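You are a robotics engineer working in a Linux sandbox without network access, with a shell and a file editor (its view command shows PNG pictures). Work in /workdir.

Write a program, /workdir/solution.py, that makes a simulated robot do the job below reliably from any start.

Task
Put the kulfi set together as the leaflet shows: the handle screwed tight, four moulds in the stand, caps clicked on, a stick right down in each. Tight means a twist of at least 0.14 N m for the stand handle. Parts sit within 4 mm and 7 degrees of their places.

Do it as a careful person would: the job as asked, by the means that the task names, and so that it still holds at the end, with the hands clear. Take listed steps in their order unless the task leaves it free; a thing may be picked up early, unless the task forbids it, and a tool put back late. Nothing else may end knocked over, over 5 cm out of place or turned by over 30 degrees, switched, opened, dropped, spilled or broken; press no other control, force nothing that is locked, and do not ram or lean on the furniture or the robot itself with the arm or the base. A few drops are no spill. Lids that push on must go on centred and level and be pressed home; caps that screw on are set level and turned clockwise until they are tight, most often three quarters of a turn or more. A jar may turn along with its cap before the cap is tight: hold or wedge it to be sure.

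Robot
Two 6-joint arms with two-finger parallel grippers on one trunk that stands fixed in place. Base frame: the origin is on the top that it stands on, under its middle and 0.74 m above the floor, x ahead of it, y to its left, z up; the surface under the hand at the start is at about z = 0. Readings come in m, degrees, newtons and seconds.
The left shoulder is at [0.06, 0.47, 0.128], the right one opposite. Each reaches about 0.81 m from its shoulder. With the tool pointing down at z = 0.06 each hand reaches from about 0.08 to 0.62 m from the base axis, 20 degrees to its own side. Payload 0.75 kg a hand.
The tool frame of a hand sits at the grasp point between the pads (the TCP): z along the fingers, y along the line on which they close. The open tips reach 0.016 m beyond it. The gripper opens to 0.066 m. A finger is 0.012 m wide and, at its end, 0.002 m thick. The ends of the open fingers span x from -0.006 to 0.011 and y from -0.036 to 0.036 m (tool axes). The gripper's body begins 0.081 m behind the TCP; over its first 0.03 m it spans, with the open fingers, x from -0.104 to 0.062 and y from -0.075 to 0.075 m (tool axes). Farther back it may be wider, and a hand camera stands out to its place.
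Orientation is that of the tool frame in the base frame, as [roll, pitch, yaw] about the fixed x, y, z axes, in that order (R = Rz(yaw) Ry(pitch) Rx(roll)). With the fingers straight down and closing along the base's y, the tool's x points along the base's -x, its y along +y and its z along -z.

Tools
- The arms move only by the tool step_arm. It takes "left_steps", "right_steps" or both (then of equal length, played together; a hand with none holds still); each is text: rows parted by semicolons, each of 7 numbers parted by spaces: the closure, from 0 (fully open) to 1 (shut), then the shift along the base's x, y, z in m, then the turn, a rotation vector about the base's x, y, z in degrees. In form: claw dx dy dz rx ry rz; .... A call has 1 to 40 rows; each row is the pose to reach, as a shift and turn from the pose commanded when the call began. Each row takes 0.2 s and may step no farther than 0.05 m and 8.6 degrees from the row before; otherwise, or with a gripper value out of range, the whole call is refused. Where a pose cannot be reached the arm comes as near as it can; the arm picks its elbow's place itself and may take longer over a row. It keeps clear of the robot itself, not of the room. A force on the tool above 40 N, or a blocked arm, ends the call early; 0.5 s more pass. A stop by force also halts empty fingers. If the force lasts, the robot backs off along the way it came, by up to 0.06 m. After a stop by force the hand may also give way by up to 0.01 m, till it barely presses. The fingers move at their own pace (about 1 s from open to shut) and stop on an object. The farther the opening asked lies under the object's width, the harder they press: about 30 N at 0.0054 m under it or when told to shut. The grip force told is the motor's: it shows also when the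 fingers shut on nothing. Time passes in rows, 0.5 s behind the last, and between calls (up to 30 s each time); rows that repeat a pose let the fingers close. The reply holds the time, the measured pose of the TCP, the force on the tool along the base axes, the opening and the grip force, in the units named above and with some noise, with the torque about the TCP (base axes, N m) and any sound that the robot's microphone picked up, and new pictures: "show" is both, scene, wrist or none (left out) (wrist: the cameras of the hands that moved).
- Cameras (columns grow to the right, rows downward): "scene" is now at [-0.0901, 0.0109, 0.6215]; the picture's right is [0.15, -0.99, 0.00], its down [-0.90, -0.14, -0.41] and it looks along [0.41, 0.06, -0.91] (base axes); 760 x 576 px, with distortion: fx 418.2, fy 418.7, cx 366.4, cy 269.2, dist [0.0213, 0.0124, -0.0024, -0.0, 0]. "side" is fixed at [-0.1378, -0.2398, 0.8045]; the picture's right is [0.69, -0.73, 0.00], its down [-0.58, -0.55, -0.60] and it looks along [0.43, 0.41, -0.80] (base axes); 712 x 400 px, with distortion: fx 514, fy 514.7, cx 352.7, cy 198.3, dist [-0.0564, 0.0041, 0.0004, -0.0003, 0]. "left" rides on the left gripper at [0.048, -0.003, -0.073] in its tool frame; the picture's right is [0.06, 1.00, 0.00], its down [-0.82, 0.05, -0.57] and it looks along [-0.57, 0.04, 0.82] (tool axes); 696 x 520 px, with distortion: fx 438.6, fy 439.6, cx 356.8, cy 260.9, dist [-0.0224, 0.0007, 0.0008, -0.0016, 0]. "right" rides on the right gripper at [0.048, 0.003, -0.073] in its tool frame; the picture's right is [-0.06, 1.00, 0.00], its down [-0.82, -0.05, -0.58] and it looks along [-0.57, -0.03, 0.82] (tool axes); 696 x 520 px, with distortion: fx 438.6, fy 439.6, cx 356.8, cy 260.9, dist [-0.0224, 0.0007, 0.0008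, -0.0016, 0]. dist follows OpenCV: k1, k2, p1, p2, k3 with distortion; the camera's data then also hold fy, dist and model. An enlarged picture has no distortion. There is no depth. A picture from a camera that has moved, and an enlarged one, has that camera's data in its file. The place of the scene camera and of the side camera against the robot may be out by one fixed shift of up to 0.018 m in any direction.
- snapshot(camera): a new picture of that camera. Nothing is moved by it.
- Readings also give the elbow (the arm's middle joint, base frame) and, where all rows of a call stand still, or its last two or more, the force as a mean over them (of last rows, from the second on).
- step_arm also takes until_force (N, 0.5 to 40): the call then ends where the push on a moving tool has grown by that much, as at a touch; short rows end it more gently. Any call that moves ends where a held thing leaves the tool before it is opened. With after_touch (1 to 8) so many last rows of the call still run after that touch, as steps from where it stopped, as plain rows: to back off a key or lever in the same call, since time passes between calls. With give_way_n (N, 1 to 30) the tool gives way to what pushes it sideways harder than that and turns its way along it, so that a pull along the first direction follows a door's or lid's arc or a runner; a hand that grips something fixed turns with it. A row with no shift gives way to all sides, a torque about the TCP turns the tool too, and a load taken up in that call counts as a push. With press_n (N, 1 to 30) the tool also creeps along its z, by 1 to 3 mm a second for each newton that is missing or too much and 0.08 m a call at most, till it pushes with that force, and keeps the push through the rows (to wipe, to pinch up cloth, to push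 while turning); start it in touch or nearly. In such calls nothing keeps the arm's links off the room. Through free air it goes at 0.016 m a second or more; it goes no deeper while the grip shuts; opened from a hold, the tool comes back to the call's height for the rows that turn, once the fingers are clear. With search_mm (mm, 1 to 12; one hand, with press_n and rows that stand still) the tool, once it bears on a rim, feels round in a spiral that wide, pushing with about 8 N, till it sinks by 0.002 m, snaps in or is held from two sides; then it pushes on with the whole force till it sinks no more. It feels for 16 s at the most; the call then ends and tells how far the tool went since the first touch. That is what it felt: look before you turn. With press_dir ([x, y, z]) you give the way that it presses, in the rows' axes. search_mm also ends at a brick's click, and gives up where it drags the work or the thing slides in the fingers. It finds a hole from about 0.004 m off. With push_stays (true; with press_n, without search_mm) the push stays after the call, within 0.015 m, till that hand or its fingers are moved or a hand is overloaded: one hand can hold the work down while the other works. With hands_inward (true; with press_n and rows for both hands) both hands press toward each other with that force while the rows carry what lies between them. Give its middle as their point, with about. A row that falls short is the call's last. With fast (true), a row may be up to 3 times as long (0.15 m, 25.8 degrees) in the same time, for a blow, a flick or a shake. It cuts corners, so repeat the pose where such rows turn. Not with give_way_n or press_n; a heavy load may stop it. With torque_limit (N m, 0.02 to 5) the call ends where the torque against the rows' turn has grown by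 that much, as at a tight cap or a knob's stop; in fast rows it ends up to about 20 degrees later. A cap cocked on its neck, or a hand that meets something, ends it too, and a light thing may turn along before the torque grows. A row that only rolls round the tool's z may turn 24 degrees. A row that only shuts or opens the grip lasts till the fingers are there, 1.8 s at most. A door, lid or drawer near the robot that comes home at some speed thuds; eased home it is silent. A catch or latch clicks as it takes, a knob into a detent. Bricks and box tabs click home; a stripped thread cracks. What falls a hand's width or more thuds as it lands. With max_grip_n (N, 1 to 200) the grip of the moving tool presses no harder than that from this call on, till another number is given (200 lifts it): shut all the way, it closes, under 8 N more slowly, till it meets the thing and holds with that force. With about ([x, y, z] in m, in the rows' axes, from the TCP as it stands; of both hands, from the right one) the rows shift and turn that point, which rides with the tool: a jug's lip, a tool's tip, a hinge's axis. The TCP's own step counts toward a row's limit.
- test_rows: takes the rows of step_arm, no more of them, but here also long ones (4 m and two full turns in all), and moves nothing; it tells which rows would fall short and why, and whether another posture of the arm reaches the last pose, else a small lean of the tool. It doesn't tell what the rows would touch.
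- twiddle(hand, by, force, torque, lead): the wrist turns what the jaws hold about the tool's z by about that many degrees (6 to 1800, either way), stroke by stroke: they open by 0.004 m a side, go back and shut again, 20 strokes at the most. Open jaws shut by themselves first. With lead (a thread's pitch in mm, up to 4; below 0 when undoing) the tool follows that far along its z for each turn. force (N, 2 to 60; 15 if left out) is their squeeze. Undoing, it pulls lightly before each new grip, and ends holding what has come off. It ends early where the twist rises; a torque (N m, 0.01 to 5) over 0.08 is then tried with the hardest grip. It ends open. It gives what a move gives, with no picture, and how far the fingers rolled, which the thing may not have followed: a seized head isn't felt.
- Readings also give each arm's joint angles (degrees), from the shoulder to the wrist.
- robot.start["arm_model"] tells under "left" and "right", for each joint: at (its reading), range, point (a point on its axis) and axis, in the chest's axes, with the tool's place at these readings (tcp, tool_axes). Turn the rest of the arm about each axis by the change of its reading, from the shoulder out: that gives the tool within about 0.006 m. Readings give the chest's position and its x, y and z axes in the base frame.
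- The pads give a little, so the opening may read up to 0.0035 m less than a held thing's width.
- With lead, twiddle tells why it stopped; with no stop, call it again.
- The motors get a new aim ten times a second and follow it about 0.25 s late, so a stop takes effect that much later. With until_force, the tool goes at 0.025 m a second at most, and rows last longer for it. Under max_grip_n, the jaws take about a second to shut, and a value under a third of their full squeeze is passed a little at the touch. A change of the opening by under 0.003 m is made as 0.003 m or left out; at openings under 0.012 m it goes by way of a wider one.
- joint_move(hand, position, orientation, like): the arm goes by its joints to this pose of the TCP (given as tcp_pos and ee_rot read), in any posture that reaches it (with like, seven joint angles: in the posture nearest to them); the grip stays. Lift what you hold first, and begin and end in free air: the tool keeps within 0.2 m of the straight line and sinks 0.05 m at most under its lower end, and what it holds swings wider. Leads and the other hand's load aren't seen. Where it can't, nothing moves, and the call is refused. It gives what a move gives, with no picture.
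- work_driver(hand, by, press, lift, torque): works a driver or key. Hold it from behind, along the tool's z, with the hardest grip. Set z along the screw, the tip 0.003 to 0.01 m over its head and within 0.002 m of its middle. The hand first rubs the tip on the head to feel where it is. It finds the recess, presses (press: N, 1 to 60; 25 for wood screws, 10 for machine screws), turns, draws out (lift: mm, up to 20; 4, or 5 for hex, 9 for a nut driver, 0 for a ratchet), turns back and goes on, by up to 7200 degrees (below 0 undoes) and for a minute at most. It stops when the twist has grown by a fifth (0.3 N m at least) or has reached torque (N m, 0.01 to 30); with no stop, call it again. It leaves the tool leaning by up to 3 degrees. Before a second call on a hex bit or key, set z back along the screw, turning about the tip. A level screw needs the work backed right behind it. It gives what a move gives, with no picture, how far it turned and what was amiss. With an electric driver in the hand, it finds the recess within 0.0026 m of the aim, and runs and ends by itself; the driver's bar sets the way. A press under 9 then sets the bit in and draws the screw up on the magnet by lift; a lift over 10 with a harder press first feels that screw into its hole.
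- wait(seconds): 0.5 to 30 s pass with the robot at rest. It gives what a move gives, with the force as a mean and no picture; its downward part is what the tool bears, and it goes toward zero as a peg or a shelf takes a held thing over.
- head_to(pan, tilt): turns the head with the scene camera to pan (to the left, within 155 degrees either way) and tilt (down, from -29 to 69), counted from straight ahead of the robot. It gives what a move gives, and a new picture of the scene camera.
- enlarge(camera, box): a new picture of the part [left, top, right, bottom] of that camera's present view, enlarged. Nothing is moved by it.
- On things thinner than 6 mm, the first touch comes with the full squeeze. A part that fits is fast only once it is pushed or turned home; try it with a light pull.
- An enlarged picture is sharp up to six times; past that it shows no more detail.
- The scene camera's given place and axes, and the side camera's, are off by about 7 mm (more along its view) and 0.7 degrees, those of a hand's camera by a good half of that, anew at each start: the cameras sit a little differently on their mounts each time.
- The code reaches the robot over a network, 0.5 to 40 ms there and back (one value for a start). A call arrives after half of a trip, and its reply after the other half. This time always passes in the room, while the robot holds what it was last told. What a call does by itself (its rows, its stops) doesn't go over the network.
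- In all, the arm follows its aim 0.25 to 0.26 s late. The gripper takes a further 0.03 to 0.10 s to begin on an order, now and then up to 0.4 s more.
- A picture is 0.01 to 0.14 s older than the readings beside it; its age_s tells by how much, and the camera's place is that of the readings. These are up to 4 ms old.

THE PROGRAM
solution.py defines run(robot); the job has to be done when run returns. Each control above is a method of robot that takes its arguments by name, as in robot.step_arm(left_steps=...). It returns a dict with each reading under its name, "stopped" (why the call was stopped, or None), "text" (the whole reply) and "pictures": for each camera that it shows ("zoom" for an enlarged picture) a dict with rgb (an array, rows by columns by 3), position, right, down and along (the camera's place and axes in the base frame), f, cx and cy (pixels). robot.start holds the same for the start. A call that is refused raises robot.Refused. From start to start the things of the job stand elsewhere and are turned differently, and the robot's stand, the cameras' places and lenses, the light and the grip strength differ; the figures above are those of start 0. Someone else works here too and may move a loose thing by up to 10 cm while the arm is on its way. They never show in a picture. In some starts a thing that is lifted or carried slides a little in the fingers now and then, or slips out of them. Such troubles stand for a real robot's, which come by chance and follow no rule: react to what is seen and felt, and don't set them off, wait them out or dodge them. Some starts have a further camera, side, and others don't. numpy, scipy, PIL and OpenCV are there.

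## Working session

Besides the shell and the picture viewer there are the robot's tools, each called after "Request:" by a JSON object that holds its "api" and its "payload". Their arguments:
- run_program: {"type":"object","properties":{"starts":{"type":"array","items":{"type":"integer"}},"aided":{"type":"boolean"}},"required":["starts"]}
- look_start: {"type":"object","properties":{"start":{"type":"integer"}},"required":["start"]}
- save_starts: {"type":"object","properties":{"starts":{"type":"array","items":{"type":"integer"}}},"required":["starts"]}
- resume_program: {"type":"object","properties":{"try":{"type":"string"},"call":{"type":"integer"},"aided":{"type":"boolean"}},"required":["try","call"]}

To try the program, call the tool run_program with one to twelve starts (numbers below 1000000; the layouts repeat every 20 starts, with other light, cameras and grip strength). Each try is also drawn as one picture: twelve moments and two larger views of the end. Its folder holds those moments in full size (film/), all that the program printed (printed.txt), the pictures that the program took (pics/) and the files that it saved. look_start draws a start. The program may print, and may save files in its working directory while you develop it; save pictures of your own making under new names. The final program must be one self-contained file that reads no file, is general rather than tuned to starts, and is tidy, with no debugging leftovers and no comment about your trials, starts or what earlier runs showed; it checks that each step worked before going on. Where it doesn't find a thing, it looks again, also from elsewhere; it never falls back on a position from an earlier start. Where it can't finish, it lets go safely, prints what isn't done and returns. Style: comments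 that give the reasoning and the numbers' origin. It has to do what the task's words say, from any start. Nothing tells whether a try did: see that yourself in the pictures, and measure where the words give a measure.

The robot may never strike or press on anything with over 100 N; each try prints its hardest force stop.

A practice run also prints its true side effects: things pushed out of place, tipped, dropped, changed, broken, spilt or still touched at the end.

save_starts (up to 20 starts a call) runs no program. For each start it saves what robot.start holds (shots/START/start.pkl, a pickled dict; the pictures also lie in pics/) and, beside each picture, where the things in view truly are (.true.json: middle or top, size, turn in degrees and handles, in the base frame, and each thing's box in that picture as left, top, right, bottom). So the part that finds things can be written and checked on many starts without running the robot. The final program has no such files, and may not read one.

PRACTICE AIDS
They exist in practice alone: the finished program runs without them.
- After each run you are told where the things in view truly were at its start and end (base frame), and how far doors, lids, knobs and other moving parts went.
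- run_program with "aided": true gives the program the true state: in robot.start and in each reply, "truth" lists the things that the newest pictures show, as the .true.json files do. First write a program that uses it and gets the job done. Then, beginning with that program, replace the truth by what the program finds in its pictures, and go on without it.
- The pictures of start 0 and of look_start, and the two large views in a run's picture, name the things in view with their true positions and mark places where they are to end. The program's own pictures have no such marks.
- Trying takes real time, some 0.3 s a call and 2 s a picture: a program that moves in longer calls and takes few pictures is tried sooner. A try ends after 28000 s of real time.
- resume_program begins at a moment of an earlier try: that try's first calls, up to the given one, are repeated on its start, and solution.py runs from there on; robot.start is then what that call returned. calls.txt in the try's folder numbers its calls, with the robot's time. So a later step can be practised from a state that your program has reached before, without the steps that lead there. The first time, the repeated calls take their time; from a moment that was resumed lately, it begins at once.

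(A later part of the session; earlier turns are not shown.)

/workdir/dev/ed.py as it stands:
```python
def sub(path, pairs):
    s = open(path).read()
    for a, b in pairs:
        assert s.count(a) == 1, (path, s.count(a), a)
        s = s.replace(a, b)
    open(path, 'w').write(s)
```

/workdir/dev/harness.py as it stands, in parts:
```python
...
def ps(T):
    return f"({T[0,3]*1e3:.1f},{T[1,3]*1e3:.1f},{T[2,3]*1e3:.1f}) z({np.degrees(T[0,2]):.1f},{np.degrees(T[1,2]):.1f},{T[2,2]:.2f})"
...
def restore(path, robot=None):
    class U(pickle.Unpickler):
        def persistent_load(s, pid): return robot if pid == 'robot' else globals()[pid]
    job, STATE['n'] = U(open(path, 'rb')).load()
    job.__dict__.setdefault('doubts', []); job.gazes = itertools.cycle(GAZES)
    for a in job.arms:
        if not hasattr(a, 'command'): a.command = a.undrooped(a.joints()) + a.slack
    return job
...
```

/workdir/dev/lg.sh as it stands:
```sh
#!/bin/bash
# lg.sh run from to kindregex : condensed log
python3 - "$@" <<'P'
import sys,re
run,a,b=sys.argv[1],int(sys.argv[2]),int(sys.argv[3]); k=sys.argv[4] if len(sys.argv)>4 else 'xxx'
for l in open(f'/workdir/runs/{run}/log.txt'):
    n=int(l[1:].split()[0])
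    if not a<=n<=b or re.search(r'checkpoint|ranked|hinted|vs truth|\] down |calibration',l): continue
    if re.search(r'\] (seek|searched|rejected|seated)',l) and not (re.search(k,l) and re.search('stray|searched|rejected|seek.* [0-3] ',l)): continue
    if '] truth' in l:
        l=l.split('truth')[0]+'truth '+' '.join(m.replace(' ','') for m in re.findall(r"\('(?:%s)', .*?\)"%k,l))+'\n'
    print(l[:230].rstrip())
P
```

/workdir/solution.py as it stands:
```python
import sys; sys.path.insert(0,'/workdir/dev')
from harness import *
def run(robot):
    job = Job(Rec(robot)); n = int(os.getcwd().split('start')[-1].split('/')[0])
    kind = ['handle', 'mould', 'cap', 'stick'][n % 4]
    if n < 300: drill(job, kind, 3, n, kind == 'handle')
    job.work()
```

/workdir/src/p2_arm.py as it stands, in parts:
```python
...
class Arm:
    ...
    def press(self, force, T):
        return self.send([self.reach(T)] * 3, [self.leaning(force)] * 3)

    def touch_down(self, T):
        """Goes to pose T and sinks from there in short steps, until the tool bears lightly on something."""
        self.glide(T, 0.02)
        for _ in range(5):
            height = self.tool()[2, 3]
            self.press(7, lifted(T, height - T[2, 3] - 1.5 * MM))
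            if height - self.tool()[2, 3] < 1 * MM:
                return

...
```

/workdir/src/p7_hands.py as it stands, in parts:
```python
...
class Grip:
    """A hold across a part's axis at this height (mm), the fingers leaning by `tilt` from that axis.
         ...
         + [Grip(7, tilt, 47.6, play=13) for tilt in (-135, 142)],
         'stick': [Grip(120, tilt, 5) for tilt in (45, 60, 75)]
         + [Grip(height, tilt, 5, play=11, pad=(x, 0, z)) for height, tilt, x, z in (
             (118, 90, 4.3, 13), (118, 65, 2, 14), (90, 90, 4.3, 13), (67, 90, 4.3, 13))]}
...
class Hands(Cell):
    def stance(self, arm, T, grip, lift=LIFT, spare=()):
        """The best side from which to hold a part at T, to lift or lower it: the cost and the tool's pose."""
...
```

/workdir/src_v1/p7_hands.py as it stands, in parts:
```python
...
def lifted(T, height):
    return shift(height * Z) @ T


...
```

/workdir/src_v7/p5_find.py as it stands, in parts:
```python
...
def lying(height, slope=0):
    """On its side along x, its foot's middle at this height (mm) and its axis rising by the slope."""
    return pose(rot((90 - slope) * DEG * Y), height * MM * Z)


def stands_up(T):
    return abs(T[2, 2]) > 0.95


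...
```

```bash
cd /workdir && cat > /tmp/t1.py <<'E'
import sys; sys.path.insert(0,'/workdir/dev')
from harness import *
import glob
for f in [sorted(glob.glob('/workdir/runs/036_start291/ck_8*'))[-2], '/workdir/runs/036_start295/ck_635.pkl']:
    job = restore(f); print(f)
    part = [p for p in job.room.all('stick') if p.seat is None and not stands_up(p.T)][0]
    print(ps(part.T), part.stray is not None)
    extra_g = [Grip(h, t, 5) for h, t in ((90, 90), (67, 90), (120, 90), (120,110))]
    for T in (part.T, part.T @ lying(135, -90)):
        for arm in job.arms:
            print(arm.side, [round(job.stance(arm, T, g, spare=[part])[0], 1) for g in GRIPS['stick'] + extra_g])
E
python3 /tmp/t1.py
```

```text
/workdir/runs/036_start291/ck_883.pkl
(312.5,-456.0,1.8) z(21.2,50.5,0.30) True
left [inf, inf, inf, inf, inf, inf, inf, inf, inf, inf, inf]
right [inf, inf, inf, inf, inf, inf, inf, np.float64(0.6), np.float64(0.5), inf, np.float64(3.0)]
left [inf, inf, inf, inf, inf, inf, inf, inf, inf, inf, inf]
right [inf, inf, inf, inf, inf, inf, inf, np.float64(0.9), np.float64(0.5), inf, np.float64(3.6)]
/workdir/runs/036_start295/ck_635.pkl
(252.6,-38.2,2.9) z(28.5,42.6,0.45) False
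left [inf, inf, inf, inf, inf, inf, inf, inf, inf, inf, inf]
right [inf, inf, inf, inf, inf, inf, inf, inf, inf, inf, inf]
left [inf, inf, inf, inf, inf, inf, inf, inf, inf, np.float64(5.3), inf]
right [inf, inf, inf, inf, inf, inf, inf, np.float64(2.5), inf, np.float64(3.1), np.float64(4.6)]
```

```bash
cd /workdir && grep -E "stroke|watch stand" runs/036_start299/log.txt | cut -c1-200 | head -20; grep -h "TROUBLE" runs/036_start299/log.txt; dev/lg.sh 036_start299 725 760 stick | cut -c1-180; cat dev/build.py
```

```text
[12 13s] watch stand 0.79 [-0.2 -0.2  0. ]mm [ 0. -0.  0.]deg
[59 121s] watch stand 0.79 [-0.  0. -0.]mm [ 0. -0. -0.]deg
[136 245s] stroke 0 0.07 [0.05 0.05 0.06 0.06 0.06 0.06 0.01 0.05 0.04 0.04 0.06 0.06] (309.1,73.3,-0.3) z(0.0,0.2,1.00)
[158 280s] stroke 1 0.09 [0.02 0.05 0.05 0.02 0.02 0.03 0.   0.07 0.01 0.   0.03 0.05] (308.1,74.5,-0.5) z(0.0,0.2,1.00)
[181 315s] stroke 2 0.09 [ 0.04  0.    0.03  0.01  0.02  0.01  0.02  0.05 -0.02  0.    0.03  0.01] (308.5,74.5,-0.3) z(0.0,0.2,1.00)
[200 346s] stroke 3 0.14 [-0.02 -0.02 -0.02 -0.01  0.   -0.04 -0.04 -0.02 -0.01 -0.03 -0.02 -0.01] (301.5,81.9,-0.2) z(0.0,0.2,1.00)
[221 379s] stroke 4 0.14 [-0.02 -0.02 -0.02  0.    0.   -0.02  0.   -0.06  0.    0.17  0.18  0.33] (301.5,81.8,-0.3) z(0.1,0.2,1.00)
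[230 397s] stroke 5 0.05 [0.39 0.43] (300.4,80.9,-0.2) z(0.1,0.2,1.00)
[256 433s] watch stand 0.79 [-0.3 -0.2 -0. ]mm [ 0.  -0.   0.1]deg
[279 474s] watch stand 0.78 [0.  0.1 0. ]mm [ 0.  0. -0.]deg
[302 512s] watch stand 0.8 [-0.   0.1 -0. ]mm [ 0.  -0.   0.2]deg
[348 611s] watch stand 0.75 [-0.2 -0.1 -0. ]mm [-0.  -0.  -0.1]deg
[537 909s] TROUBLE drill
[568 969s] TROUBLE drill
[607 1048s] TROUBLE drill
[732 1270s] TROUBLE the stick lies badly in the fingers
[725 1262s] sight stick 0.57 [ 1.2  0.3 -0. ]mm [ 0.  -0.   0.7]deg
[730 1268s] gripped stick 0.0034 [-0.5  2.   2.4]mm [ 0.2 -0.1  0.2]deg
[732 1270s] in hand stick 0.81 [ 0.  -0.1  0.1]mm [0.  0.1 0. ]deg 0.0034
[732 1270s] TROUBLE the stick lies badly in the fingers
[733 1270s] truth ('stick',[329,43,76],2,-115.0) ('stick',[256,47,76],2,-105.0) ('stick',[260,119,76],177,-10.0) ('stick',[359,-149,51],90,-4.0)
[743 1278s] PLAN stick 12.1 (362.5,-215.0,49.2) z(4.0,57.2,-0.01) right 90 (61.5,93.8,2.5) z(49.6,-28.6,0.00)
[745 1307s] in hand stick 0.83 [ 0.  -0.  -0.5]mm [0.  0.1 0. ]deg 0.0034
[752 1316s] landed [-0.3 -3.1  0.3]mm [-0.7 -0.1  0.2]deg
[755 1320s] sight stick 0.79 [-0.3  0.9  0. ]mm [-0.  -0.  -0.2]deg
[755 1320s] PLAN stick 4.7 (60.8,91.0,2.0) z(49.6,-28.7,0.01) left 90 3
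[760 1339s] sight stick 0.8 [0.  0.2 0. ]mm [-0.  -0.   0.1]deg
import glob, re, sys
def source(): return ''.join(open(f).read() for f in sorted(glob.glob('/workdir/src/p*.py')))
def clean():
    return ''.join(l for l in source().splitlines(True) if not re.match(r'\s*(note|compare|checkpoint|tell_truth)\(', l))
if __name__ == '__main__':
    s = clean(); compile(s, 'solution.py', 'exec'); open('/workdir/solution.py', 'w').write(s)
    print(len(s.splitlines()), 'lines; long:', [i + 1 for i, l in enumerate(s.splitlines()) if len(l) > 120])
```

```bash
cd /workdir && python3 - <<'E'
import sys; sys.path.insert(0,'dev')
from ed import sub
sub('src/p2_arm.py', [
("""            self.press(7, lifted(T, height - T[2, 3] - 1.5 * MM))
""", """            self.press(8, lifted(T, height - T[2, 3] - 2.5 * MM))   # enough to get a stuck joint going
"""),
])
sub('src/p7_hands.py', [
("""         'stick': [Grip(120, tilt, 5) for tilt in (45, 60, 75)]
""", """         'stick': [Grip(120, tilt, 5) for tilt in (45, 60, 75)] + [Grip(90, 90, 5)]
"""),
])
E
python3 dev/build.py; python3 -m pyflakes solution.py 2>/dev/null | head; grep -nE "open\(|pickle|note\(|STATE|truth|start ?[0-9]|trial|debug|TODO" solution.py | head; grep -n "print(" solution.py; cp solution.py solution_037.py; rm -rf runs/031_* runs/035_*
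```

```text
2223 lines; long: []
1926:                print(f'Looking again: {trouble}.')
1972:            print(f'Stopping here: {trouble}.')
1974:        print('Not done:', ', '.join(left) or 'the last check')
```

Request:
{"api": "run_program", "payload": {"starts": [400,401,402,403,404,405,406,407,408,409]}}

```text
start 400: the program ran to its end; ended at 1074 s after 644 calls; force stops 0; side effects: none; picture: runs/037_start400/film.png
truly, at the start (base frame, m): kulfi stand middle [0.313, 0.115, 0.032], turned -74.0 degrees; kulfi mould middle [0.246, 0.375, 0.03], turned -90.0 degrees; kulfi stick middle [0.215, -0.18, 0.072], turned -90.0 degrees; kulfi mould middle [0.246, 0.295, 0.03], turned -90.0 degrees; kulfi stick middle [0.26, -0.182, 0.072], turned -90.0 degrees; kulfi mould middle [0.374, 0.375, 0.03], turned -90.0 degrees; kulfi stick middle [0.303, -0.18, 0.072], turned -90.0 degrees; kulfi mould middle [0.374, 0.295, 0.03], turned -90.0 degrees; kulfi stick middle [0.35, -0.18, 0.072], turned -90.0 degrees; mould cap middle [0.217, -0.045, 0.015], turned -90.0 degrees; mould cap middle [0.279, -0.1, 0.015], turned -90.0 degrees; mould cap middle [0.341, -0.045, 0.015], turned -90.0 degrees; mould cap middle [0.403, -0.1, 0.015], turned -90.0 degrees; stand handle middle [0.408, -0.18, 0.065], turned -90.0 degrees; cap tray middle [0.31, -0.115, 0.018], turned -90.0 degrees; mould tray middle [0.31, 0.335, 0.013], turned -90.0 degrees
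truly, at the end (base frame, m): kulfi stand middle [0.307, 0.122, 0.032], turned -98.0 degrees; kulfi mould middle [0.348, 0.153, 0.048], turned 163.0 degrees; kulfi stick middle [0.277, 0.162, 0.076], turned -38.0 degrees; kulfi mould middle [0.277, 0.161, 0.048], turned -98.0 degrees; kulfi stick middle [0.347, 0.154, 0.076], turned -118.0 degrees; kulfi mould middle [0.266, 0.092, 0.048], turned -98.0 degrees; kulfi stick middle [0.337, 0.08, 0.076], turned -98.0 degrees; kulfi mould middle [0.337, 0.081, 0.048], turned -11.0 degrees; kulfi stick middle [0.266, 0.091, 0.076], turned -146.0 degrees; mould cap middle [0.348, 0.153, 0.093], turned -75.0 degrees; mould cap middle [0.266, 0.092, 0.093], turned -31.0 degrees; mould cap middle [0.277, 0.161, 0.093], turned -49.0 degrees; mould cap middle [0.337, 0.081, 0.093], turned 24.0 degrees; stand handle middle [0.307, 0.122, 0.115], turned 172.0 degrees; mould tray middle [0.31, 0.335, 0.013], turned -90.0 degrees; roti cloth middle [0.156, 0.831, 0.013], its own corners [[0.08, 0.836, 0.001], [0.156, 0.878, 0.001], [0.282, 0.882, 0.001], [0.169, 0.781, 0.001]], 30% lying open

start 401: the program ran to its end; ended at 1107 s after 665 calls; force stops 0; side effects: none; picture: runs/037_start401/film.png
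truly, at the start (base frame, m): kulfi stand middle [0.315, 0.189, 0.032], turned -89.0 degrees; kulfi mould middle [0.246, 0.425, 0.03], turned -90.0 degrees; kulfi stick middle [0.212, -0.13, 0.072], turned -89.0 degrees; kulfi mould middle [0.246, 0.345, 0.03], turned -90.0 degrees; kulfi stick middle [0.256, -0.131, 0.072], turned -89.0 degrees; kulfi mould middle [0.374, 0.425, 0.03], turned -90.0 degrees; kulfi stick middle [0.3, -0.129, 0.072], turned -89.0 degrees; kulfi mould middle [0.374, 0.345, 0.03], turned -90.0 degrees; kulfi stick middle [0.347, -0.129, 0.072], turned -89.0 degrees; mould cap middle [0.212, 0.005, 0.015], turned -89.0 degrees; mould cap middle [0.275, -0.049, 0.015], turned -89.0 degrees; mould cap middle [0.336, 0.006, 0.015], turned -89.0 degrees; mould cap middle [0.399, -0.048, 0.015], turned -89.0 degrees; stand handle middle [0.405, -0.128, 0.065], turned -89.0 degrees; cap tray middle [0.306, -0.064, 0.018], turned -89.0 degrees; mould tray middle [0.31, 0.385, 0.013], turned -90.0 degrees
truly, at the end (base frame, m): kulfi stand middle [0.308, 0.198, 0.032], turned -115.0 degrees; kulfi mould middle [0.356, 0.215, 0.048], turned 155.0 degrees; kulfi stick middle [0.26, 0.18, 0.076], turned 25.0 degrees; kulfi mould middle [0.29, 0.246, 0.048], turned 163.0 degrees; kulfi stick middle [0.29, 0.246, 0.076], turned -134.0 degrees; kulfi mould middle [0.261, 0.18, 0.048], turned -76.0 degrees; kulfi stick middle [0.356, 0.216, 0.075], turned -95.0 degrees; kulfi mould middle [0.325, 0.149, 0.048], turned -45.0 degrees; kulfi stick middle [0.325, 0.149, 0.076], turned -87.0 degrees; mould cap middle [0.356, 0.215, 0.093], turned -84.0 degrees; mould cap middle [0.261, 0.18, 0.093], turned -34.0 degrees; mould cap middle [0.29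, 0.246, 0.093], turned -95.0 degrees; mould cap middle [0.325, 0.149, 0.093], turned 17.0 degrees; stand handle middle [0.308, 0.198, 0.115], turned -98.0 degrees; mould tray middle [0.31, 0.385, 0.013], turned -90.0 degrees
Looking again: the cap is not where it was.

start 402: the program ran to its end; ended at 1386 s after 719 calls; force stops 0; side effects: none; picture: runs/037_start402/film.png
truly, at the start (base frame, m): kulfi stand middle [0.355, -0.046, 0.032], turned -87.0 degrees; kulfi mould middle [0.296, 0.225, 0.03], turned -90.0 degrees; kulfi stick middle [0.265, -0.33, 0.072], turned -90.0 degrees; kulfi mould middle [0.296, 0.145, 0.03], turned -90.0 degrees; kulfi stick middle [0.309, -0.332, 0.072], turned -90.0 degrees; kulfi mould middle [0.424, 0.225, 0.03], turned -90.0 degrees; kulfi stick middle [0.353, -0.33, 0.072], turned -90.0 degrees; kulfi mould middle [0.424, 0.145, 0.03], turned -90.0 degrees; kulfi stick middle [0.4, -0.33, 0.072], turned -90.0 degrees; mould cap middle [0.267, -0.195, 0.015], turned -90.0 degrees; mould cap middle [0.329, -0.25, 0.015], turned -90.0 degrees; mould cap middle [0.391, -0.195, 0.015], turned -90.0 degrees; mould cap middle [0.453, -0.25, 0.015], turned -90.0 degrees; stand handle middle [0.458, -0.33, 0.065], turned -90.0 degrees; mould tray middle [0.36, 0.185, 0.013], turned -90.0 degrees; cap tray middle [0.36, -0.265, 0.018], turned -90.0 degrees
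truly, at the end (base frame, m): kulfi stand middle [0.355, -0.051, 0.032], turned -119.0 degrees; kulfi mould middle [0.341, -0.001, 0.048], turned 165.0 degrees; kulfi stick middle [0.265, -0.33, 0.072], turned -90.0 degrees; kulfi mould middle [0.404, -0.036, 0.048], turned 159.0 degrees; kulfi stick middle [0.309, -0.332, 0.072], turned -90.0 degrees; kulfi mould middle [0.305, -0.065, 0.048], turned -120.0 degrees; kulfi stick middle [0.353, -0.33, 0.072], turned -90.0 degrees; kulfi mould middle [0.368, -0.1, 0.048], turned -46.0 degrees; kulfi stick middle [0.4, -0.33, 0.072], turned -90.0 degrees; mould cap middle [0.305, -0.065, 0.093], turned 130.0 degrees; mould cap middle [0.4, -0.03, 0.097], turned 83.0 degrees; mould cap middle [0.368, -0.1, 0.093], turned -109.0 degrees; mould cap middle [0.341, -0.001, 0.093], turned -60.0 degrees; stand handle middle [0.355, -0.051, 0.115], turned -169.0 degrees; roti cloth middle [0.206, 0.681, 0.013], its own corners [[0.13, 0.686, 0.001], [0.206, 0.728, 0.001], [0.332, 0.732, 0.001], [0.219, 0.63, 0.001]], 30% lying open; cap tray middle [0.36, -0.265, 0.018], turned -90.0 degrees
Looking again: the mould is not where it was.
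Looking again: the cap is not where it was.
Looking again: what looked like a cap is none.
Looking again: what looked like a cap is none.
Looking again: what looked like a mould is none.
Looking again: what looked like a cap is none.
Looking again: what looked like a mould is none.
Looking again: what looked like a mould is none.
Looking again: a mould is nowhere to be seen.
Looking again: what looked like a cap is none.
Looking again: what looked like a mould is none.
Looking again: what looked like a mould is none.
Not done: 1 x mould, 1 x cap, 4 x stick

start 403: the program ran to its end; ended at 1058 s after 627 calls; force stops 0; side effects: none; picture: runs/037_start403/film.png
truly, at the start (base frame, m): kulfi stand middle [0.301, 0.069, 0.032], turned -103.0 degrees; kulfi mould middle [0.246, 0.325, 0.03], turned -90.0 degrees; kulfi stick middle [0.215, -0.23, 0.072], turned -90.0 degrees; kulfi mould middle [0.246, 0.245, 0.03], turned -90.0 degrees; kulfi stick middle [0.259, -0.232, 0.072], turned -90.0 degrees; kulfi mould middle [0.374, 0.325, 0.03], turned -90.0 degrees; kulfi stick middle [0.303, -0.23, 0.072], turned -90.0 degrees; kulfi mould middle [0.374, 0.245, 0.03], turned -90.0 degrees; kulfi stick middle [0.35, -0.23, 0.072], turned -90.0 degrees; mould cap middle [0.217, -0.095, 0.015], turned -90.0 degrees; mould cap middle [0.279, -0.15, 0.015], turned -90.0 degrees; mould cap middle [0.341, -0.095, 0.015], turned -90.0 degrees; mould cap middle [0.403, -0.15, 0.015], turned -90.0 degrees; stand handle middle [0.408, -0.23, 0.065], turned -90.0 degrees; mould tray middle [0.31, 0.285, 0.013], turned -90.0 degrees; cap tray middle [0.31, -0.165, 0.018], turned -90.0 degrees
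truly, at the end (base frame, m): kulfi stand middle [0.304, 0.07, 0.032], turned -132.0 degrees; kulfi mould middle [0.253, 0.067, 0.048], turned -102.0 degrees; kulfi stick middle [0.3, 0.121, 0.076], turned -109.0 degrees; kulfi mould middle [0.301, 0.121, 0.048], turned 161.0 degrees; kulfi stick middle [0.355, 0.073, 0.076], turned 25.0 degrees; kulfi mould middle [0.355, 0.073, 0.048], turned 146.0 degrees; kulfi stick middle [0.253, 0.067, 0.076], turned -141.0 degrees; kulfi mould middle [0.306, 0.019, 0.048], turned -49.0 degrees; kulfi stick middle [0.306, 0.019, 0.076], turned -80.0 degrees; mould cap middle [0.301, 0.121, 0.093], turned -153.0 degrees; mould cap middle [0.253, 0.067, 0.093], turned -43.0 degrees; mould cap middle [0.306, 0.019, 0.093], turned -132.0 degrees; mould cap middle [0.355, 0.073, 0.093], turned 44.0 degrees; stand handle middle [0.304, 0.07, 0.115], turned -41.0 degrees; mould tray middle [0.31, 0.285, 0.013], turned -90.0 degrees; roti cloth middle [0.156, 0.781, 0.013], its own corners [[0.08, 0.786, 0.001], [0.156, 0.828, 0.001], [0.282, 0.832, 0.001], [0.169, 0.73, 0.001]], 30% lying open
Looking again: the mould lies badly in the fingers.

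start 404: the program ran to its end; ended at 1084 s after 642 calls; force stops 0; side effects: none; picture: runs/037_start404/film.png
truly, at the start (base frame, m): kulfi stand middle [0.311, 0.062, 0.032], turned -169.0 degrees; kulfi mould middle [0.246, 0.325, 0.03], turned -90.0 degrees; kulfi stick middle [0.215, -0.23, 0.072], turned -90.0 degrees; kulfi mould middle [0.246, 0.245, 0.03], turned -90.0 degrees; kulfi stick middle [0.259, -0.232, 0.072], turned -90.0 degrees; kulfi mould middle [0.374, 0.325, 0.03], turned -90.0 degrees; kulfi stick middle [0.303, -0.23, 0.072], turned -90.0 degrees; kulfi mould middle [0.374, 0.245, 0.03], turned -90.0 degrees; kulfi stick middle [0.35, -0.23, 0.072], turned -90.0 degrees; mould cap middle [0.217, -0.095, 0.015], turned -90.0 degrees; mould cap middle [0.279, -0.15, 0.015], turned -90.0 degrees; mould cap middle [0.341, -0.095, 0.015], turned -90.0 degrees; mould cap middle [0.403, -0.15, 0.015], turned -90.0 degrees; stand handle middle [0.408, -0.23, 0.065], turned -90.0 degrees; cap tray middle [0.31, -0.165, 0.018], turned -90.0 degrees; kulfi leaflet middle [0.568, -0.017, 0.133], turned -92.0 degrees
truly, at the end (base frame, m): kulfi stand middle [0.31, 0.065, 0.032], turned 131.0 degrees; kulfi mould middle [0.313, 0.117, 0.048], turned 161.0 degrees; kulfi stick middle [0.313, 0.117, 0.076], turned -106.0 degrees; kulfi mould middle [0.26, 0.07, 0.048], turned -99.0 degrees; kulfi stick middle [0.361, 0.062, 0.076], turned -112.0 degrees; kulfi mould middle [0.361, 0.062, 0.048], turned 142.0 degrees; kulfi stick middle [0.26, 0.069, 0.076], turned 176.0 degrees; kulfi mould middle [0.307, 0.014, 0.048], turned -48.0 degrees; kulfi stick middle [0.307, 0.014, 0.076], turned -72.0 degrees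; mould cap middle [0.313, 0.117, 0.093], turned -151.0 degrees; mould cap middle [0.361, 0.062, 0.093], turned -159.0 degrees; mould cap middle [0.307, 0.014, 0.093], turned -141.0 degrees; mould cap middle [0.26, 0.07, 0.093], turned -40.0 degrees; stand handle middle [0.31, 0.065, 0.115], turned -49.0 degrees; mould tray middle [0.31, 0.285, 0.013], turned -90.0 degrees; roti cloth middle [0.156, 0.781, 0.013], its own corners [[0.08, 0.786, 0.001], [0.156, 0.828, 0.001], [0.282, 0.832, 0.001], [0.169, 0.73, 0.001]], 30% lying open
Looking again: the left arm was stopped: stopped in row 6 (left hand): the held thing left the tool; the commanded pose is now the measured one.

start 405: the program ran to its end; ended at 1008 s after 608 calls; force stops 0; side effects: none; picture: runs/037_start405/film.png
truly, at the start (base frame, m): kulfi stand middle [0.358, 0.186, 0.032], turned -89.0 degrees; kulfi mould middle [0.296, 0.425, 0.03], turned -90.0 degrees; kulfi stick middle [0.265, -0.13, 0.072], turned -90.0 degrees; kulfi mould middle [0.296, 0.345, 0.03], turned -90.0 degrees; kulfi stick middle [0.309, -0.132, 0.072], turned -90.0 degrees; kulfi mould middle [0.424, 0.425, 0.03], turned -90.0 degrees; kulfi stick middle [0.353, -0.13, 0.072], turned -90.0 degrees; kulfi mould middle [0.424, 0.345, 0.03], turned -90.0 degrees; kulfi stick middle [0.4, -0.13, 0.072], turned -90.0 degrees; mould cap middle [0.267, 0.005, 0.015], turned -90.0 degrees; mould cap middle [0.329, -0.05, 0.015], turned -90.0 degrees; mould cap middle [0.391, 0.005, 0.015], turned -90.0 degrees; mould cap middle [0.453, -0.05, 0.015], turned -90.0 degrees; stand handle middle [0.458, -0.13, 0.065], turned -90.0 degrees; cap tray middle [0.36, -0.065, 0.018], turned -90.0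 degrees; mould tray middle [0.36, 0.385, 0.013], turned -90.0 degrees
truly, at the end (base frame, m): kulfi stand middle [0.352, 0.192, 0.032], turned -120.0 degrees; kulfi mould middle [0.401, 0.206, 0.048], turned 159.0 degrees; kulfi stick middle [0.303, 0.179, 0.075], turned -38.0 degrees; kulfi mould middle [0.339, 0.241, 0.048], turned 174.0 degrees; kulfi stick middle [0.339, 0.241, 0.075], turned -141.0 degrees; kulfi mould middle [0.304, 0.179, 0.048], turned -82.0 degrees; kulfi stick middle [0.401, 0.207, 0.076], turned -150.0 degrees; kulfi mould middle [0.366, 0.142, 0.048], turned -50.0 degrees; kulfi stick middle [0.365, 0.143, 0.076], turned -88.0 degrees; mould cap middle [0.304, 0.179, 0.093], turned 49.0 degrees; mould cap middle [0.339, 0.241, 0.093], turned -138.0 degrees; mould cap middle [0.401, 0.206, 0.093], turned -140.0 degrees; mould cap middle [0.366, 0.142, 0.093], turned 2.0 degrees; stand handle middle [0.352, 0.192, 0.115], turned -180.0 degrees; mould tray middle [0.36, 0.385, 0.013], turned -90.0 degrees

start 406: the program ran to its end; ended at 1090 s after 650 calls; force stops 0; side effects: none; picture: runs/037_start406/film.png
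truly, at the start (base frame, m): kulfi stand middle [0.32, 0.051, 0.032], turned -96.0 degrees; kulfi mould middle [0.246, 0.325, 0.03], turned -90.0 degrees; kulfi stick middle [0.215, -0.23, 0.072], turned -90.0 degrees; kulfi mould middle [0.246, 0.245, 0.03], turned -90.0 degrees; kulfi stick middle [0.259, -0.232, 0.072], turned -90.0 degrees; kulfi mould middle [0.374, 0.325, 0.03], turned -90.0 degrees; kulfi stick middle [0.303, -0.23, 0.072], turned -90.0 degrees; kulfi mould middle [0.374, 0.245, 0.03], turned -90.0 degrees; kulfi stick middle [0.35, -0.23, 0.072], turned -90.0 degrees; mould cap middle [0.217, -0.095, 0.015], turned -90.0 degrees; mould cap middle [0.279, -0.15, 0.015], turned -90.0 degrees; mould cap middle [0.341, -0.095, 0.015], turned -90.0 degrees; mould cap middle [0.403, -0.15, 0.015], turned -90.0 degrees; stand handle middle [0.408, -0.23, 0.065], turned -90.0 degrees; cap tray middle [0.31, -0.165, 0.018], turned -90.0 degrees; kulfi leaflet middle [0.564, -0.084, 0.133], turned -90.0 degrees
truly, at the end (base frame, m): kulfi stand middle [0.325, 0.052, 0.032], turned -120.0 degrees; kulfi mould middle [0.311, 0.102, 0.048], turned 151.0 degrees; kulfi stick middle [0.375, 0.066, 0.076], turned -109.0 degrees; kulfi mould middle [0.375, 0.066, 0.048], turned 150.0 degrees; kulfi stick middle [0.311, 0.101, 0.076], turned 179.0 degrees; kulfi mould middle [0.275, 0.04, 0.048], turned -109.0 degrees; kulfi stick middle [0.275, 0.039, 0.076], turned 171.0 degrees; kulfi mould middle [0.338, 0.003, 0.048], turned -5.0 degrees; kulfi stick middle [0.338, 0.003, 0.076], turned -71.0 degrees; mould cap middle [0.338, 0.003, 0.093], turned -149.0 degrees; mould cap middle [0.275, 0.04, 0.093], turned -18.0 degrees; mould cap middle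 [0.311, 0.102, 0.093], turned -131.0 degrees; mould cap middle [0.375, 0.066, 0.093], turned 50.0 degrees; stand handle middle [0.325, 0.052, 0.115], turned -129.0 degrees; mould tray middle [0.31, 0.285, 0.013], turned -90.0 degrees; roti cloth middle [0.156, 0.781, 0.013], its own corners [[0.08, 0.786, 0.001], [0.156, 0.828, 0.001], [0.282, 0.832, 0.001], [0.169, 0.73, 0.001]], 30% lying open

start 407: the program ran to its end; ended at 1087 s after 639 calls; force stops 0; side effects: none; picture: runs/037_start407/film.png
truly, at the start (base frame, m): kulfi stand middle [0.366, 0.058, 0.032], turned -99.0 degrees; kulfi mould middle [0.296, 0.325, 0.03], turned -90.0 degrees; kulfi stick middle [0.265, -0.23, 0.072], turned -90.0 degrees; kulfi mould middle [0.296, 0.245, 0.03], turned -90.0 degrees; kulfi stick middle [0.31, -0.232, 0.072], turned -90.0 degrees; kulfi mould middle [0.424, 0.325, 0.03], turned -90.0 degrees; kulfi stick middle [0.353, -0.23, 0.072], turned -90.0 degrees; kulfi mould middle [0.424, 0.245, 0.03], turned -90.0 degrees; kulfi stick middle [0.4, -0.23, 0.072], turned -90.0 degrees; mould cap middle [0.267, -0.095, 0.015], turned -90.0 degrees; mould cap middle [0.329, -0.15, 0.015], turned -90.0 degrees; mould cap middle [0.391, -0.095, 0.015], turned -90.0 degrees; mould cap middle [0.453, -0.15, 0.015], turned -90.0 degrees; stand handle middle [0.458, -0.23, 0.065], turned -90.0 degrees; cap tray middle [0.36, -0.165, 0.018], turned -90.0 degrees; mould tray middle [0.36, 0.285, 0.013], turned -90.0 degrees
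truly, at the end (base frame, m): kulfi stand middle [0.364, 0.058, 0.032], turned -111.0 degrees; kulfi mould middle [0.319, 0.039, 0.048], turned -112.0 degrees; kulfi stick middle [0.411, 0.08, 0.076], turned -88.0 degrees; kulfi mould middle [0.344, 0.105, 0.048], turned 159.0 degrees; kulfi stick middle [0.344, 0.104, 0.076], turned -163.0 degrees; kulfi mould middle [0.411, 0.079, 0.048], turned 149.0 degrees; kulfi stick middle [0.385, 0.011, 0.076], turned -90.0 degrees; kulfi mould middle [0.385, 0.012, 0.048], turned 19.0 degrees; kulfi stick middle [0.319, 0.038, 0.076], turned -152.0 degrees; mould cap middle [0.344, 0.105, 0.093], turned -135.0 degrees; mould cap middle [0.411, 0.079, 0.093], turned -142.0 degrees; mould cap middle [0.319, 0.039, 0.093], turned -162.0 degrees; mould cap middle [0.385, 0.012, 0.093], turned 28.0 degrees; stand handle middle [0.364, 0.058, 0.115], turned -4.0 degrees; mould tray middle [0.36, 0.285, 0.013], turned -90.0 degrees; roti cloth middle [0.206, 0.781, 0.013], its own corners [[0.13, 0.786, 0.001], [0.206, 0.828, 0.001], [0.332, 0.832, 0.001], [0.219, 0.731, 0.001]], 30% lying open
Looking again: the stick sits askew.

start 408: the program ran to its end; ended at 1069 s after 629 calls; force stops 0; side effects: none; picture: runs/037_start408/film.png
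truly, at the start (base frame, m): kulfi stand middle [0.26, 0.037, 0.032], turned -90.0 degrees; kulfi mould middle [0.196, 0.275, 0.03], turned -90.0 degrees; kulfi stick middle [0.159, -0.29, 0.072], turned -85.0 degrees; kulfi mould middle [0.196, 0.195, 0.03], turned -90.0 degrees; kulfi stick middle [0.203, -0.289, 0.072], turned -85.0 degrees; kulfi mould middle [0.324, 0.275, 0.03], turned -90.0 degrees; kulfi stick middle [0.247, -0.283, 0.072], turned -85.0 degrees; kulfi mould middle [0.324, 0.195, 0.03], turned -90.0 degrees; kulfi stick middle [0.293, -0.28, 0.072], turned -85.0 degrees; mould cap middle [0.15, -0.156, 0.015], turned -85.0 degrees; mould cap middle [0.216, -0.206, 0.015], turned -85.0 degrees; mould cap middle [0.274, -0.146, 0.015], turned -85.0 degrees; mould cap middle [0.34, -0.196, 0.015], turned -85.0 degrees; stand handle middle [0.351, -0.275, 0.065], turned -85.0 degrees; cap tray middle [0.248, -0.218, 0.018], turned -85.0 degrees; mould tray middle [0.26, 0.235, 0.013], turned -90.0 degrees
truly, at the end (base frame, m): kulfi stand middle [0.259, 0.039, 0.032], turned -109.0 degrees; kulfi mould middle [0.305, 0.062, 0.048], turned 152.0 degrees; kulfi stick middle [0.237, 0.085, 0.076], turned -125.0 degrees; kulfi mould middle [0.236, 0.085, 0.048], turned -97.0 degrees; kulfi stick middle [0.306, 0.062, 0.076], turned 54.0 degrees; kulfi mould middle [0.213, 0.017, 0.048], turned -131.0 degrees; kulfi stick middle [0.213, 0.016, 0.076], turned -101.0 degrees; kulfi mould middle [0.281, -0.006, 0.048], turned 16.0 degrees; kulfi stick middle [0.281, -0.007, 0.076], turned -62.0 degrees; mould cap middle [0.305, 0.062, 0.093], turned -85.0 degrees; mould cap middle [0.213, 0.017, 0.093], turned -15.0 degrees; mould cap middle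 [0.281, -0.006, 0.093], turned -116.0 degrees; mould cap middle [0.236, 0.085, 0.093], turned -54.0 degrees; stand handle middle [0.259, 0.039, 0.115], turned -49.0 degrees; roti cloth middle [0.106, 0.731, 0.013], its own corners [[0.03, 0.736, 0.001], [0.106, 0.778, 0.001], [0.232, 0.782, 0.001], [0.119, 0.68, 0.001]], 30% lying open; cap tray middle [0.247, -0.218, 0.018], turned -86.0 degrees

start 409: the program ran to its end; ended at 1105 s after 651 calls; force stops 0; side effects: none; picture: runs/037_start409/film.png
truly, at the start (base frame, m): kulfi stand middle [0.364, 0.1, 0.032], turned -88.0 degrees; kulfi mould middle [0.298, 0.375, 0.03], turned -102.0 degrees; kulfi stick middle [0.265, -0.18, 0.072], turned -90.0 degrees; kulfi mould middle [0.281, 0.296, 0.03], turned -102.0 degrees; kulfi stick middle [0.31, -0.182, 0.072], turned -90.0 degrees; kulfi mould middle [0.423, 0.348, 0.03], turned -102.0 degrees; kulfi stick middle [0.353, -0.18, 0.072], turned -90.0 degrees; kulfi mould middle [0.406, 0.27, 0.03], turned -102.0 degrees; kulfi stick middle [0.4, -0.18, 0.072], turned -90.0 degrees; mould cap middle [0.267, -0.045, 0.015], turned -90.0 degrees; mould cap middle [0.329, -0.1, 0.015], turned -90.0 degrees; mould cap middle [0.391, -0.045, 0.015], turned -90.0 degrees; mould cap middle [0.453, -0.1, 0.015], turned -90.0 degrees; stand handle middle [0.458, -0.18, 0.065], turned -90.0 degrees; cap tray middle [0.36, -0.115, 0.018], turned -90.0 degrees; mould tray middle [0.352, 0.322, 0.013], turned -102.0 degrees
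truly, at the end (base frame, m): kulfi stand middle [0.363, 0.104, 0.032], turned -111.0 degrees; kulfi mould middle [0.317, 0.083, 0.048], turned -104.0 degrees; kulfi stick middle [0.342, 0.15, 0.076], turned 3.0 degrees; kulfi mould middle [0.343, 0.149, 0.048], turned 167.0 degrees; kulfi stick middle [0.41, 0.125, 0.076], turned -131.0 degrees; kulfi mould middle [0.41, 0.125, 0.048], turned 150.0 degrees; kulfi stick middle [0.317, 0.083, 0.076], turned -159.0 degrees; kulfi mould middle [0.384, 0.057, 0.048], turned -28.0 degrees; kulfi stick middle [0.385, 0.057, 0.076], turned -80.0 degrees; mould cap middle [0.343, 0.149, 0.093], turned -139.0 degrees; mould cap middle [0.317, 0.083, 0.093], turned -32.0 degrees; mould cap middle [0.41, 0.125, 0.093], turned -150.0 degrees; mould cap middle [0.384, 0.057, 0.093], turned 19.0 degrees; stand handle middle [0.363, 0.104, 0.115], turned 150.0 degrees; mould tray middle [0.352, 0.322, 0.013], turned -102.0 degrees; roti cloth middle [0.206, 0.831, 0.013], its own corners [[0.13, 0.836, 0.001], [0.206, 0.878, 0.001], [0.332, 0.882, 0.001], [0.219, 0.781, 0.001]], 30% lying open
```

```bash
cd /workdir && ls runs/037_start402 runs/037_start402/film; ls runs/037_start402/pics | wc -l; head -c 600 runs/037_start402/calls.txt; grep -n "head_to\|enlarge" runs/037_start402/calls.txt | awk -F: '{print $1}' | tr '\n' ' '
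```

```text
runs/037_start402:
calls.txt
film
film.png
pics
printed.txt
solution.py

runs/037_start402/film:
00_0s.png
01_38s.png
02_98s.png
03_152s.png
04_211s.png
05_307s.png
06_469s.png
07_651s.png
08_812s.png
09_964s.png
10_1208s.png
11_1386s.png
454
1 6.0 s step_arm
2 6.7 s joint_move
3 11.6 s step_arm
4 12.4 s joint_move
5 13.4 s head_to
6 13.5 s enlarge
7 13.6 s enlarge
8 13.7 s enlarge
9 13.8 s enlarge
10 13.8 s enlarge
11 13.9 s enlarge
12 25.8 s enlarge
13 32.9 s step_arm
14 33.9 s wait
15 33.9 s snapshot
16 37.4 s step_arm
17 38.5 s wait
18 38.5 s snapshot
19 44.2 s step_arm
20 45.3 s wait
21 45.3 s snapshot
22 47.8 s step_arm
23 48.8 s wait
24 48.8 s snapshot
25 52.5 s step_arm
26 53.5 s wait
27 53.6 s snapshot
28 56.2 s step_arm
29 57.2 s wait
30 57.2 s snapshot
31 62.8 s step_arm
32 63.8 s wait
33 63.8 s snapshot
34 71.0 s step_a5 6 7 8 9 10 11 12 59 60 61 62 63 64 65 66 206 207 208 209 210 211 224 250 277 314 315 316 317 318 319 343 356 357 358 359 360 361 498 499 500 501 502 503 512 513 514 515 516 517 526 527 528 529 530 531 540 541 542 543 544 545 554 555 556 557 558 559 581 582 583 584 585 586 604 605 606 607 608 609 669 670 671 672 673 674 692 693 694 695 696 697 706 707 708 709 710 711 
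```

View /workdir/runs/037_start402/film.png

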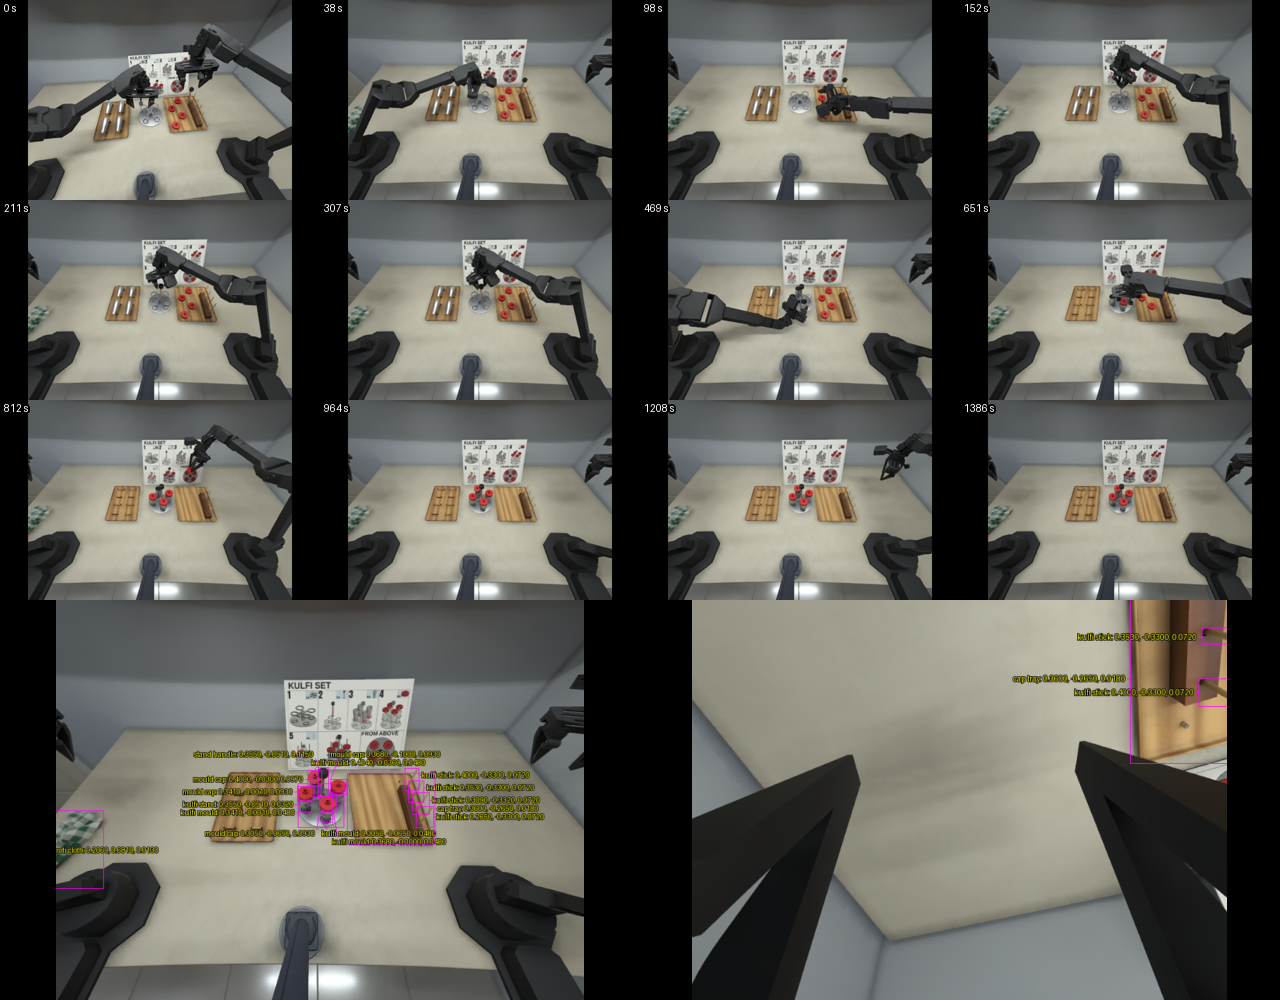

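```bash
cd /workdir && sed -n '455,512p' runs/037_start402/calls.txt | tr '\n' ';'; echo; ls runs/037_start402/pics | grep png | tr '\n' ' ' | cut -c1-4000; cat mont.py
```

```text
455 764.9 s snapshot;456 766.4 s step_arm;457 766.4 s snapshot;458 767.7 s step_arm;459 768.6 s step_arm;460 769.5 s step_arm;461 770.9 s step_arm;462 771.8 s step_arm;463 772.9 s step_arm;464 774.0 s step_arm;465 775.1 s step_arm;466 776.0 s step_arm;467 777.8 s step_arm;468 779.9 s step_arm;469 785.6 s step_arm;470 786.3 s joint_move;471 791.1 s step_arm;472 791.1 s snapshot;473 793.0 s step_arm;474 793.0 s snapshot;475 794.4 s step_arm;476 795.4 s step_arm;477 796.3 s step_arm;478 797.6 s step_arm;479 798.5 s step_arm;480 799.4 s step_arm;481 800.9 s step_arm;482 802.7 s step_arm;483 802.7 s snapshot;484 812.0 s step_arm;485 814.3 s step_arm;486 814.3 s snapshot;487 814.4 s snapshot;488 816.1 s step_arm;489 817.1 s step_arm;490 818.6 s step_arm;491 819.7 s step_arm;492 820.7 s step_arm;493 822.0 s step_arm;494 824.4 s step_arm;495 824.4 s snapshot;496 830.4 s step_arm;497 831.1 s joint_move;498 831.1 s enlarge;499 831.1 s enlarge;500 831.2 s enlarge;501 831.3 s enlarge;502 831.3 s enlarge;503 831.4 s enlarge;504 846.8 s step_arm;505 848.1 s step_arm;506 848.1 s snapshot;507 853.0 s step_arm;508 854.1 s step_arm;509 854.1 s snapshot;510 865.1 s step_arm;511 865.9 s joint_move;512 865.9 s enlarge;
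000_left.png 000_right.png 000_scene.png 000_side.png 007_scene.png 008_zoom.png 009_zoom.png 010_zoom.png 011_zoom.png 012_zoom.png 013_zoom.png 014_zoom.png 019_left.png 023_left.png 027_left.png 030_left.png 034_left.png 037_left.png 041_left.png 048_right.png 052_right.png 056_right.png 060_right.png 064_right.png 068_right.png 071_right.png 075_zoom.png 076_zoom.png 077_zoom.png 078_zoom.png 079_zoom.png 080_zoom.png 081_zoom.png 082_zoom.png 086_right.png 088_right.png 094_right.png 096_right.png 097_right.png 111_right.png 114_right.png 117_right.png 123_right.png 146_right.png 168_right.png 190_right.png 213_right.png 234_right.png 239_zoom.png 240_zoom.png 241_zoom.png 242_zoom.png 243_zoom.png 244_zoom.png 247_left.png 249_left.png 255_left.png 257_left.png 258_zoom.png 272_left.png 275_left.png 278_left.png 283_left.png 285_left.png 286_zoom.png 298_left.png 301_left.png 303_left.png 312_left.png 314_left.png 315_zoom.png 328_left.png 331_left.png 334_left.png 341_left.png 343_left.png 351_left.png 355_zoom.png 356_zoom.png 357_zoom.png 358_zoom.png 359_zoom.png 360_zoom.png 363_left.png 366_left.png 373_right.png 375_right.png 382_right.png 385_right.png 386_zoom.png 396_right.png 399_zoom.png 400_zoom.png 401_zoom.png 402_zoom.png 403_zoom.png 404_zoom.png 408_right.png 410_right.png 416_right.png 418_right.png 419_right.png 427_right.png 430_right.png 432_right.png 444_right.png 446_right.png 452_right.png 454_right.png 455_right.png 463_right.png 466_right.png 468_right.png 480_right.png 482_right.png 487_right.png 489_right.png 490_right.png 497_right.png 503_left.png 505_left.png 520_right.png 522_right.png 531_right.png 535_right.png 536_right.png 544_right.png 547_zoom.png 548_zoom.png 549_zoom.png 550_zoom.png 551_zoom.png 552_zoom.png 555_right.png 558_right.png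 562_zoom.png 563_zoom.png 564_zoom.png 565_zoom.png 566_zoom.png 567_zoom.png 570_right.png 573_right.png 576_zoom.png 577_zoom.png 578_zoom.png 579_zoom.png 580_zoom.png 581_zoom.png 585_right.png 588_right.png 591_zoom.png 592_zoom.png 593_zoom.png 594_zoom.png 595_zoom.png 596_zoom.png 599_right.png 602_right.png 606_zoom.png 607_zoom.png 608_zoom.png 609_zoom.png 610_zoom.png 611_zoom.png 614_left.png 619_right.png 622_right.png 627_right.png 630_right.png 634_zoom.png 635_zoom.png 636_zoom.png 637_zoom.png 638_zoom.png 639_zoom.png 642_left.png 648_right.png 651_right.png 655_right.png 658_zoom.png 659_zoom.png 660_zoom.png 661_zoom.png 662_zoom.png 663_zoom.png 666_left.png 672_right.png 675_right.png 678_right.png 683_left.png 686_left.png 691_right.png 694_right.png 698_right.png 701_right.png 706_left.png 711_right.png 716_left.png 719_left.png 722_left.png 725_zoom.png 726_zoom.png 727_zoom.png 728_zoom.png 729_zoom.png 730_zoom.png 734_right.png 737_right.png 742_left.png 746_left.png 749_zoom.png 750_zoom.png 751_zoom.png 752_zoom.png 753_zoom.png 754_zoom.png 757_right.png 760_right.png 764_zoom.png 765_zoom.png 766_zoom.png 767_zoom.png 768_zoom.png 769_zoom.png 772_left.png 775_left.png 
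import sys, cv2, numpy as np
# usage: mont.py out cols cellw files...
out, cols, w = sys.argv[1], int(sys.argv[2]), int(sys.argv[3])
ims = [cv2.imread(f) for f in sys.argv[4:]]
ims = [cv2.resize(i, (w, int(i.shape[0]*w/i.shape[1])), interpolation=cv2.INTER_AREA) for i in ims]
h = max(i.shape[0] for i in ims)
ims = [np.vstack([i, np.zeros((h-i.shape[0], w, 3), np.uint8)]) for i in ims]
for i, f in zip(ims, sys.argv[4:]):
    cv2.putText(i, f.split('/')[-1][:-4], (4, 14), cv2.FONT_HERSHEY_SIMPLEX, 0.45, (0, 255, 255), 1)
while len(ims) % cols: ims.append(np.zeros((h, w, 3), np.uint8))
cv2.imwrite(out, np.vstack([np.hstack(ims[r:r+cols]) for r in range(0, len(ims), cols)]))
```

```bash
cd /workdir/runs/037_start402/pics && python3 /workdir/mont.py /workdir/m.png 3 560 531_right.png 535_right.png 536_right.png 544_right.png 555_right.png 558_right.png 570_right.png 573_right.png 351_left.png
```

```text
(no output)
```

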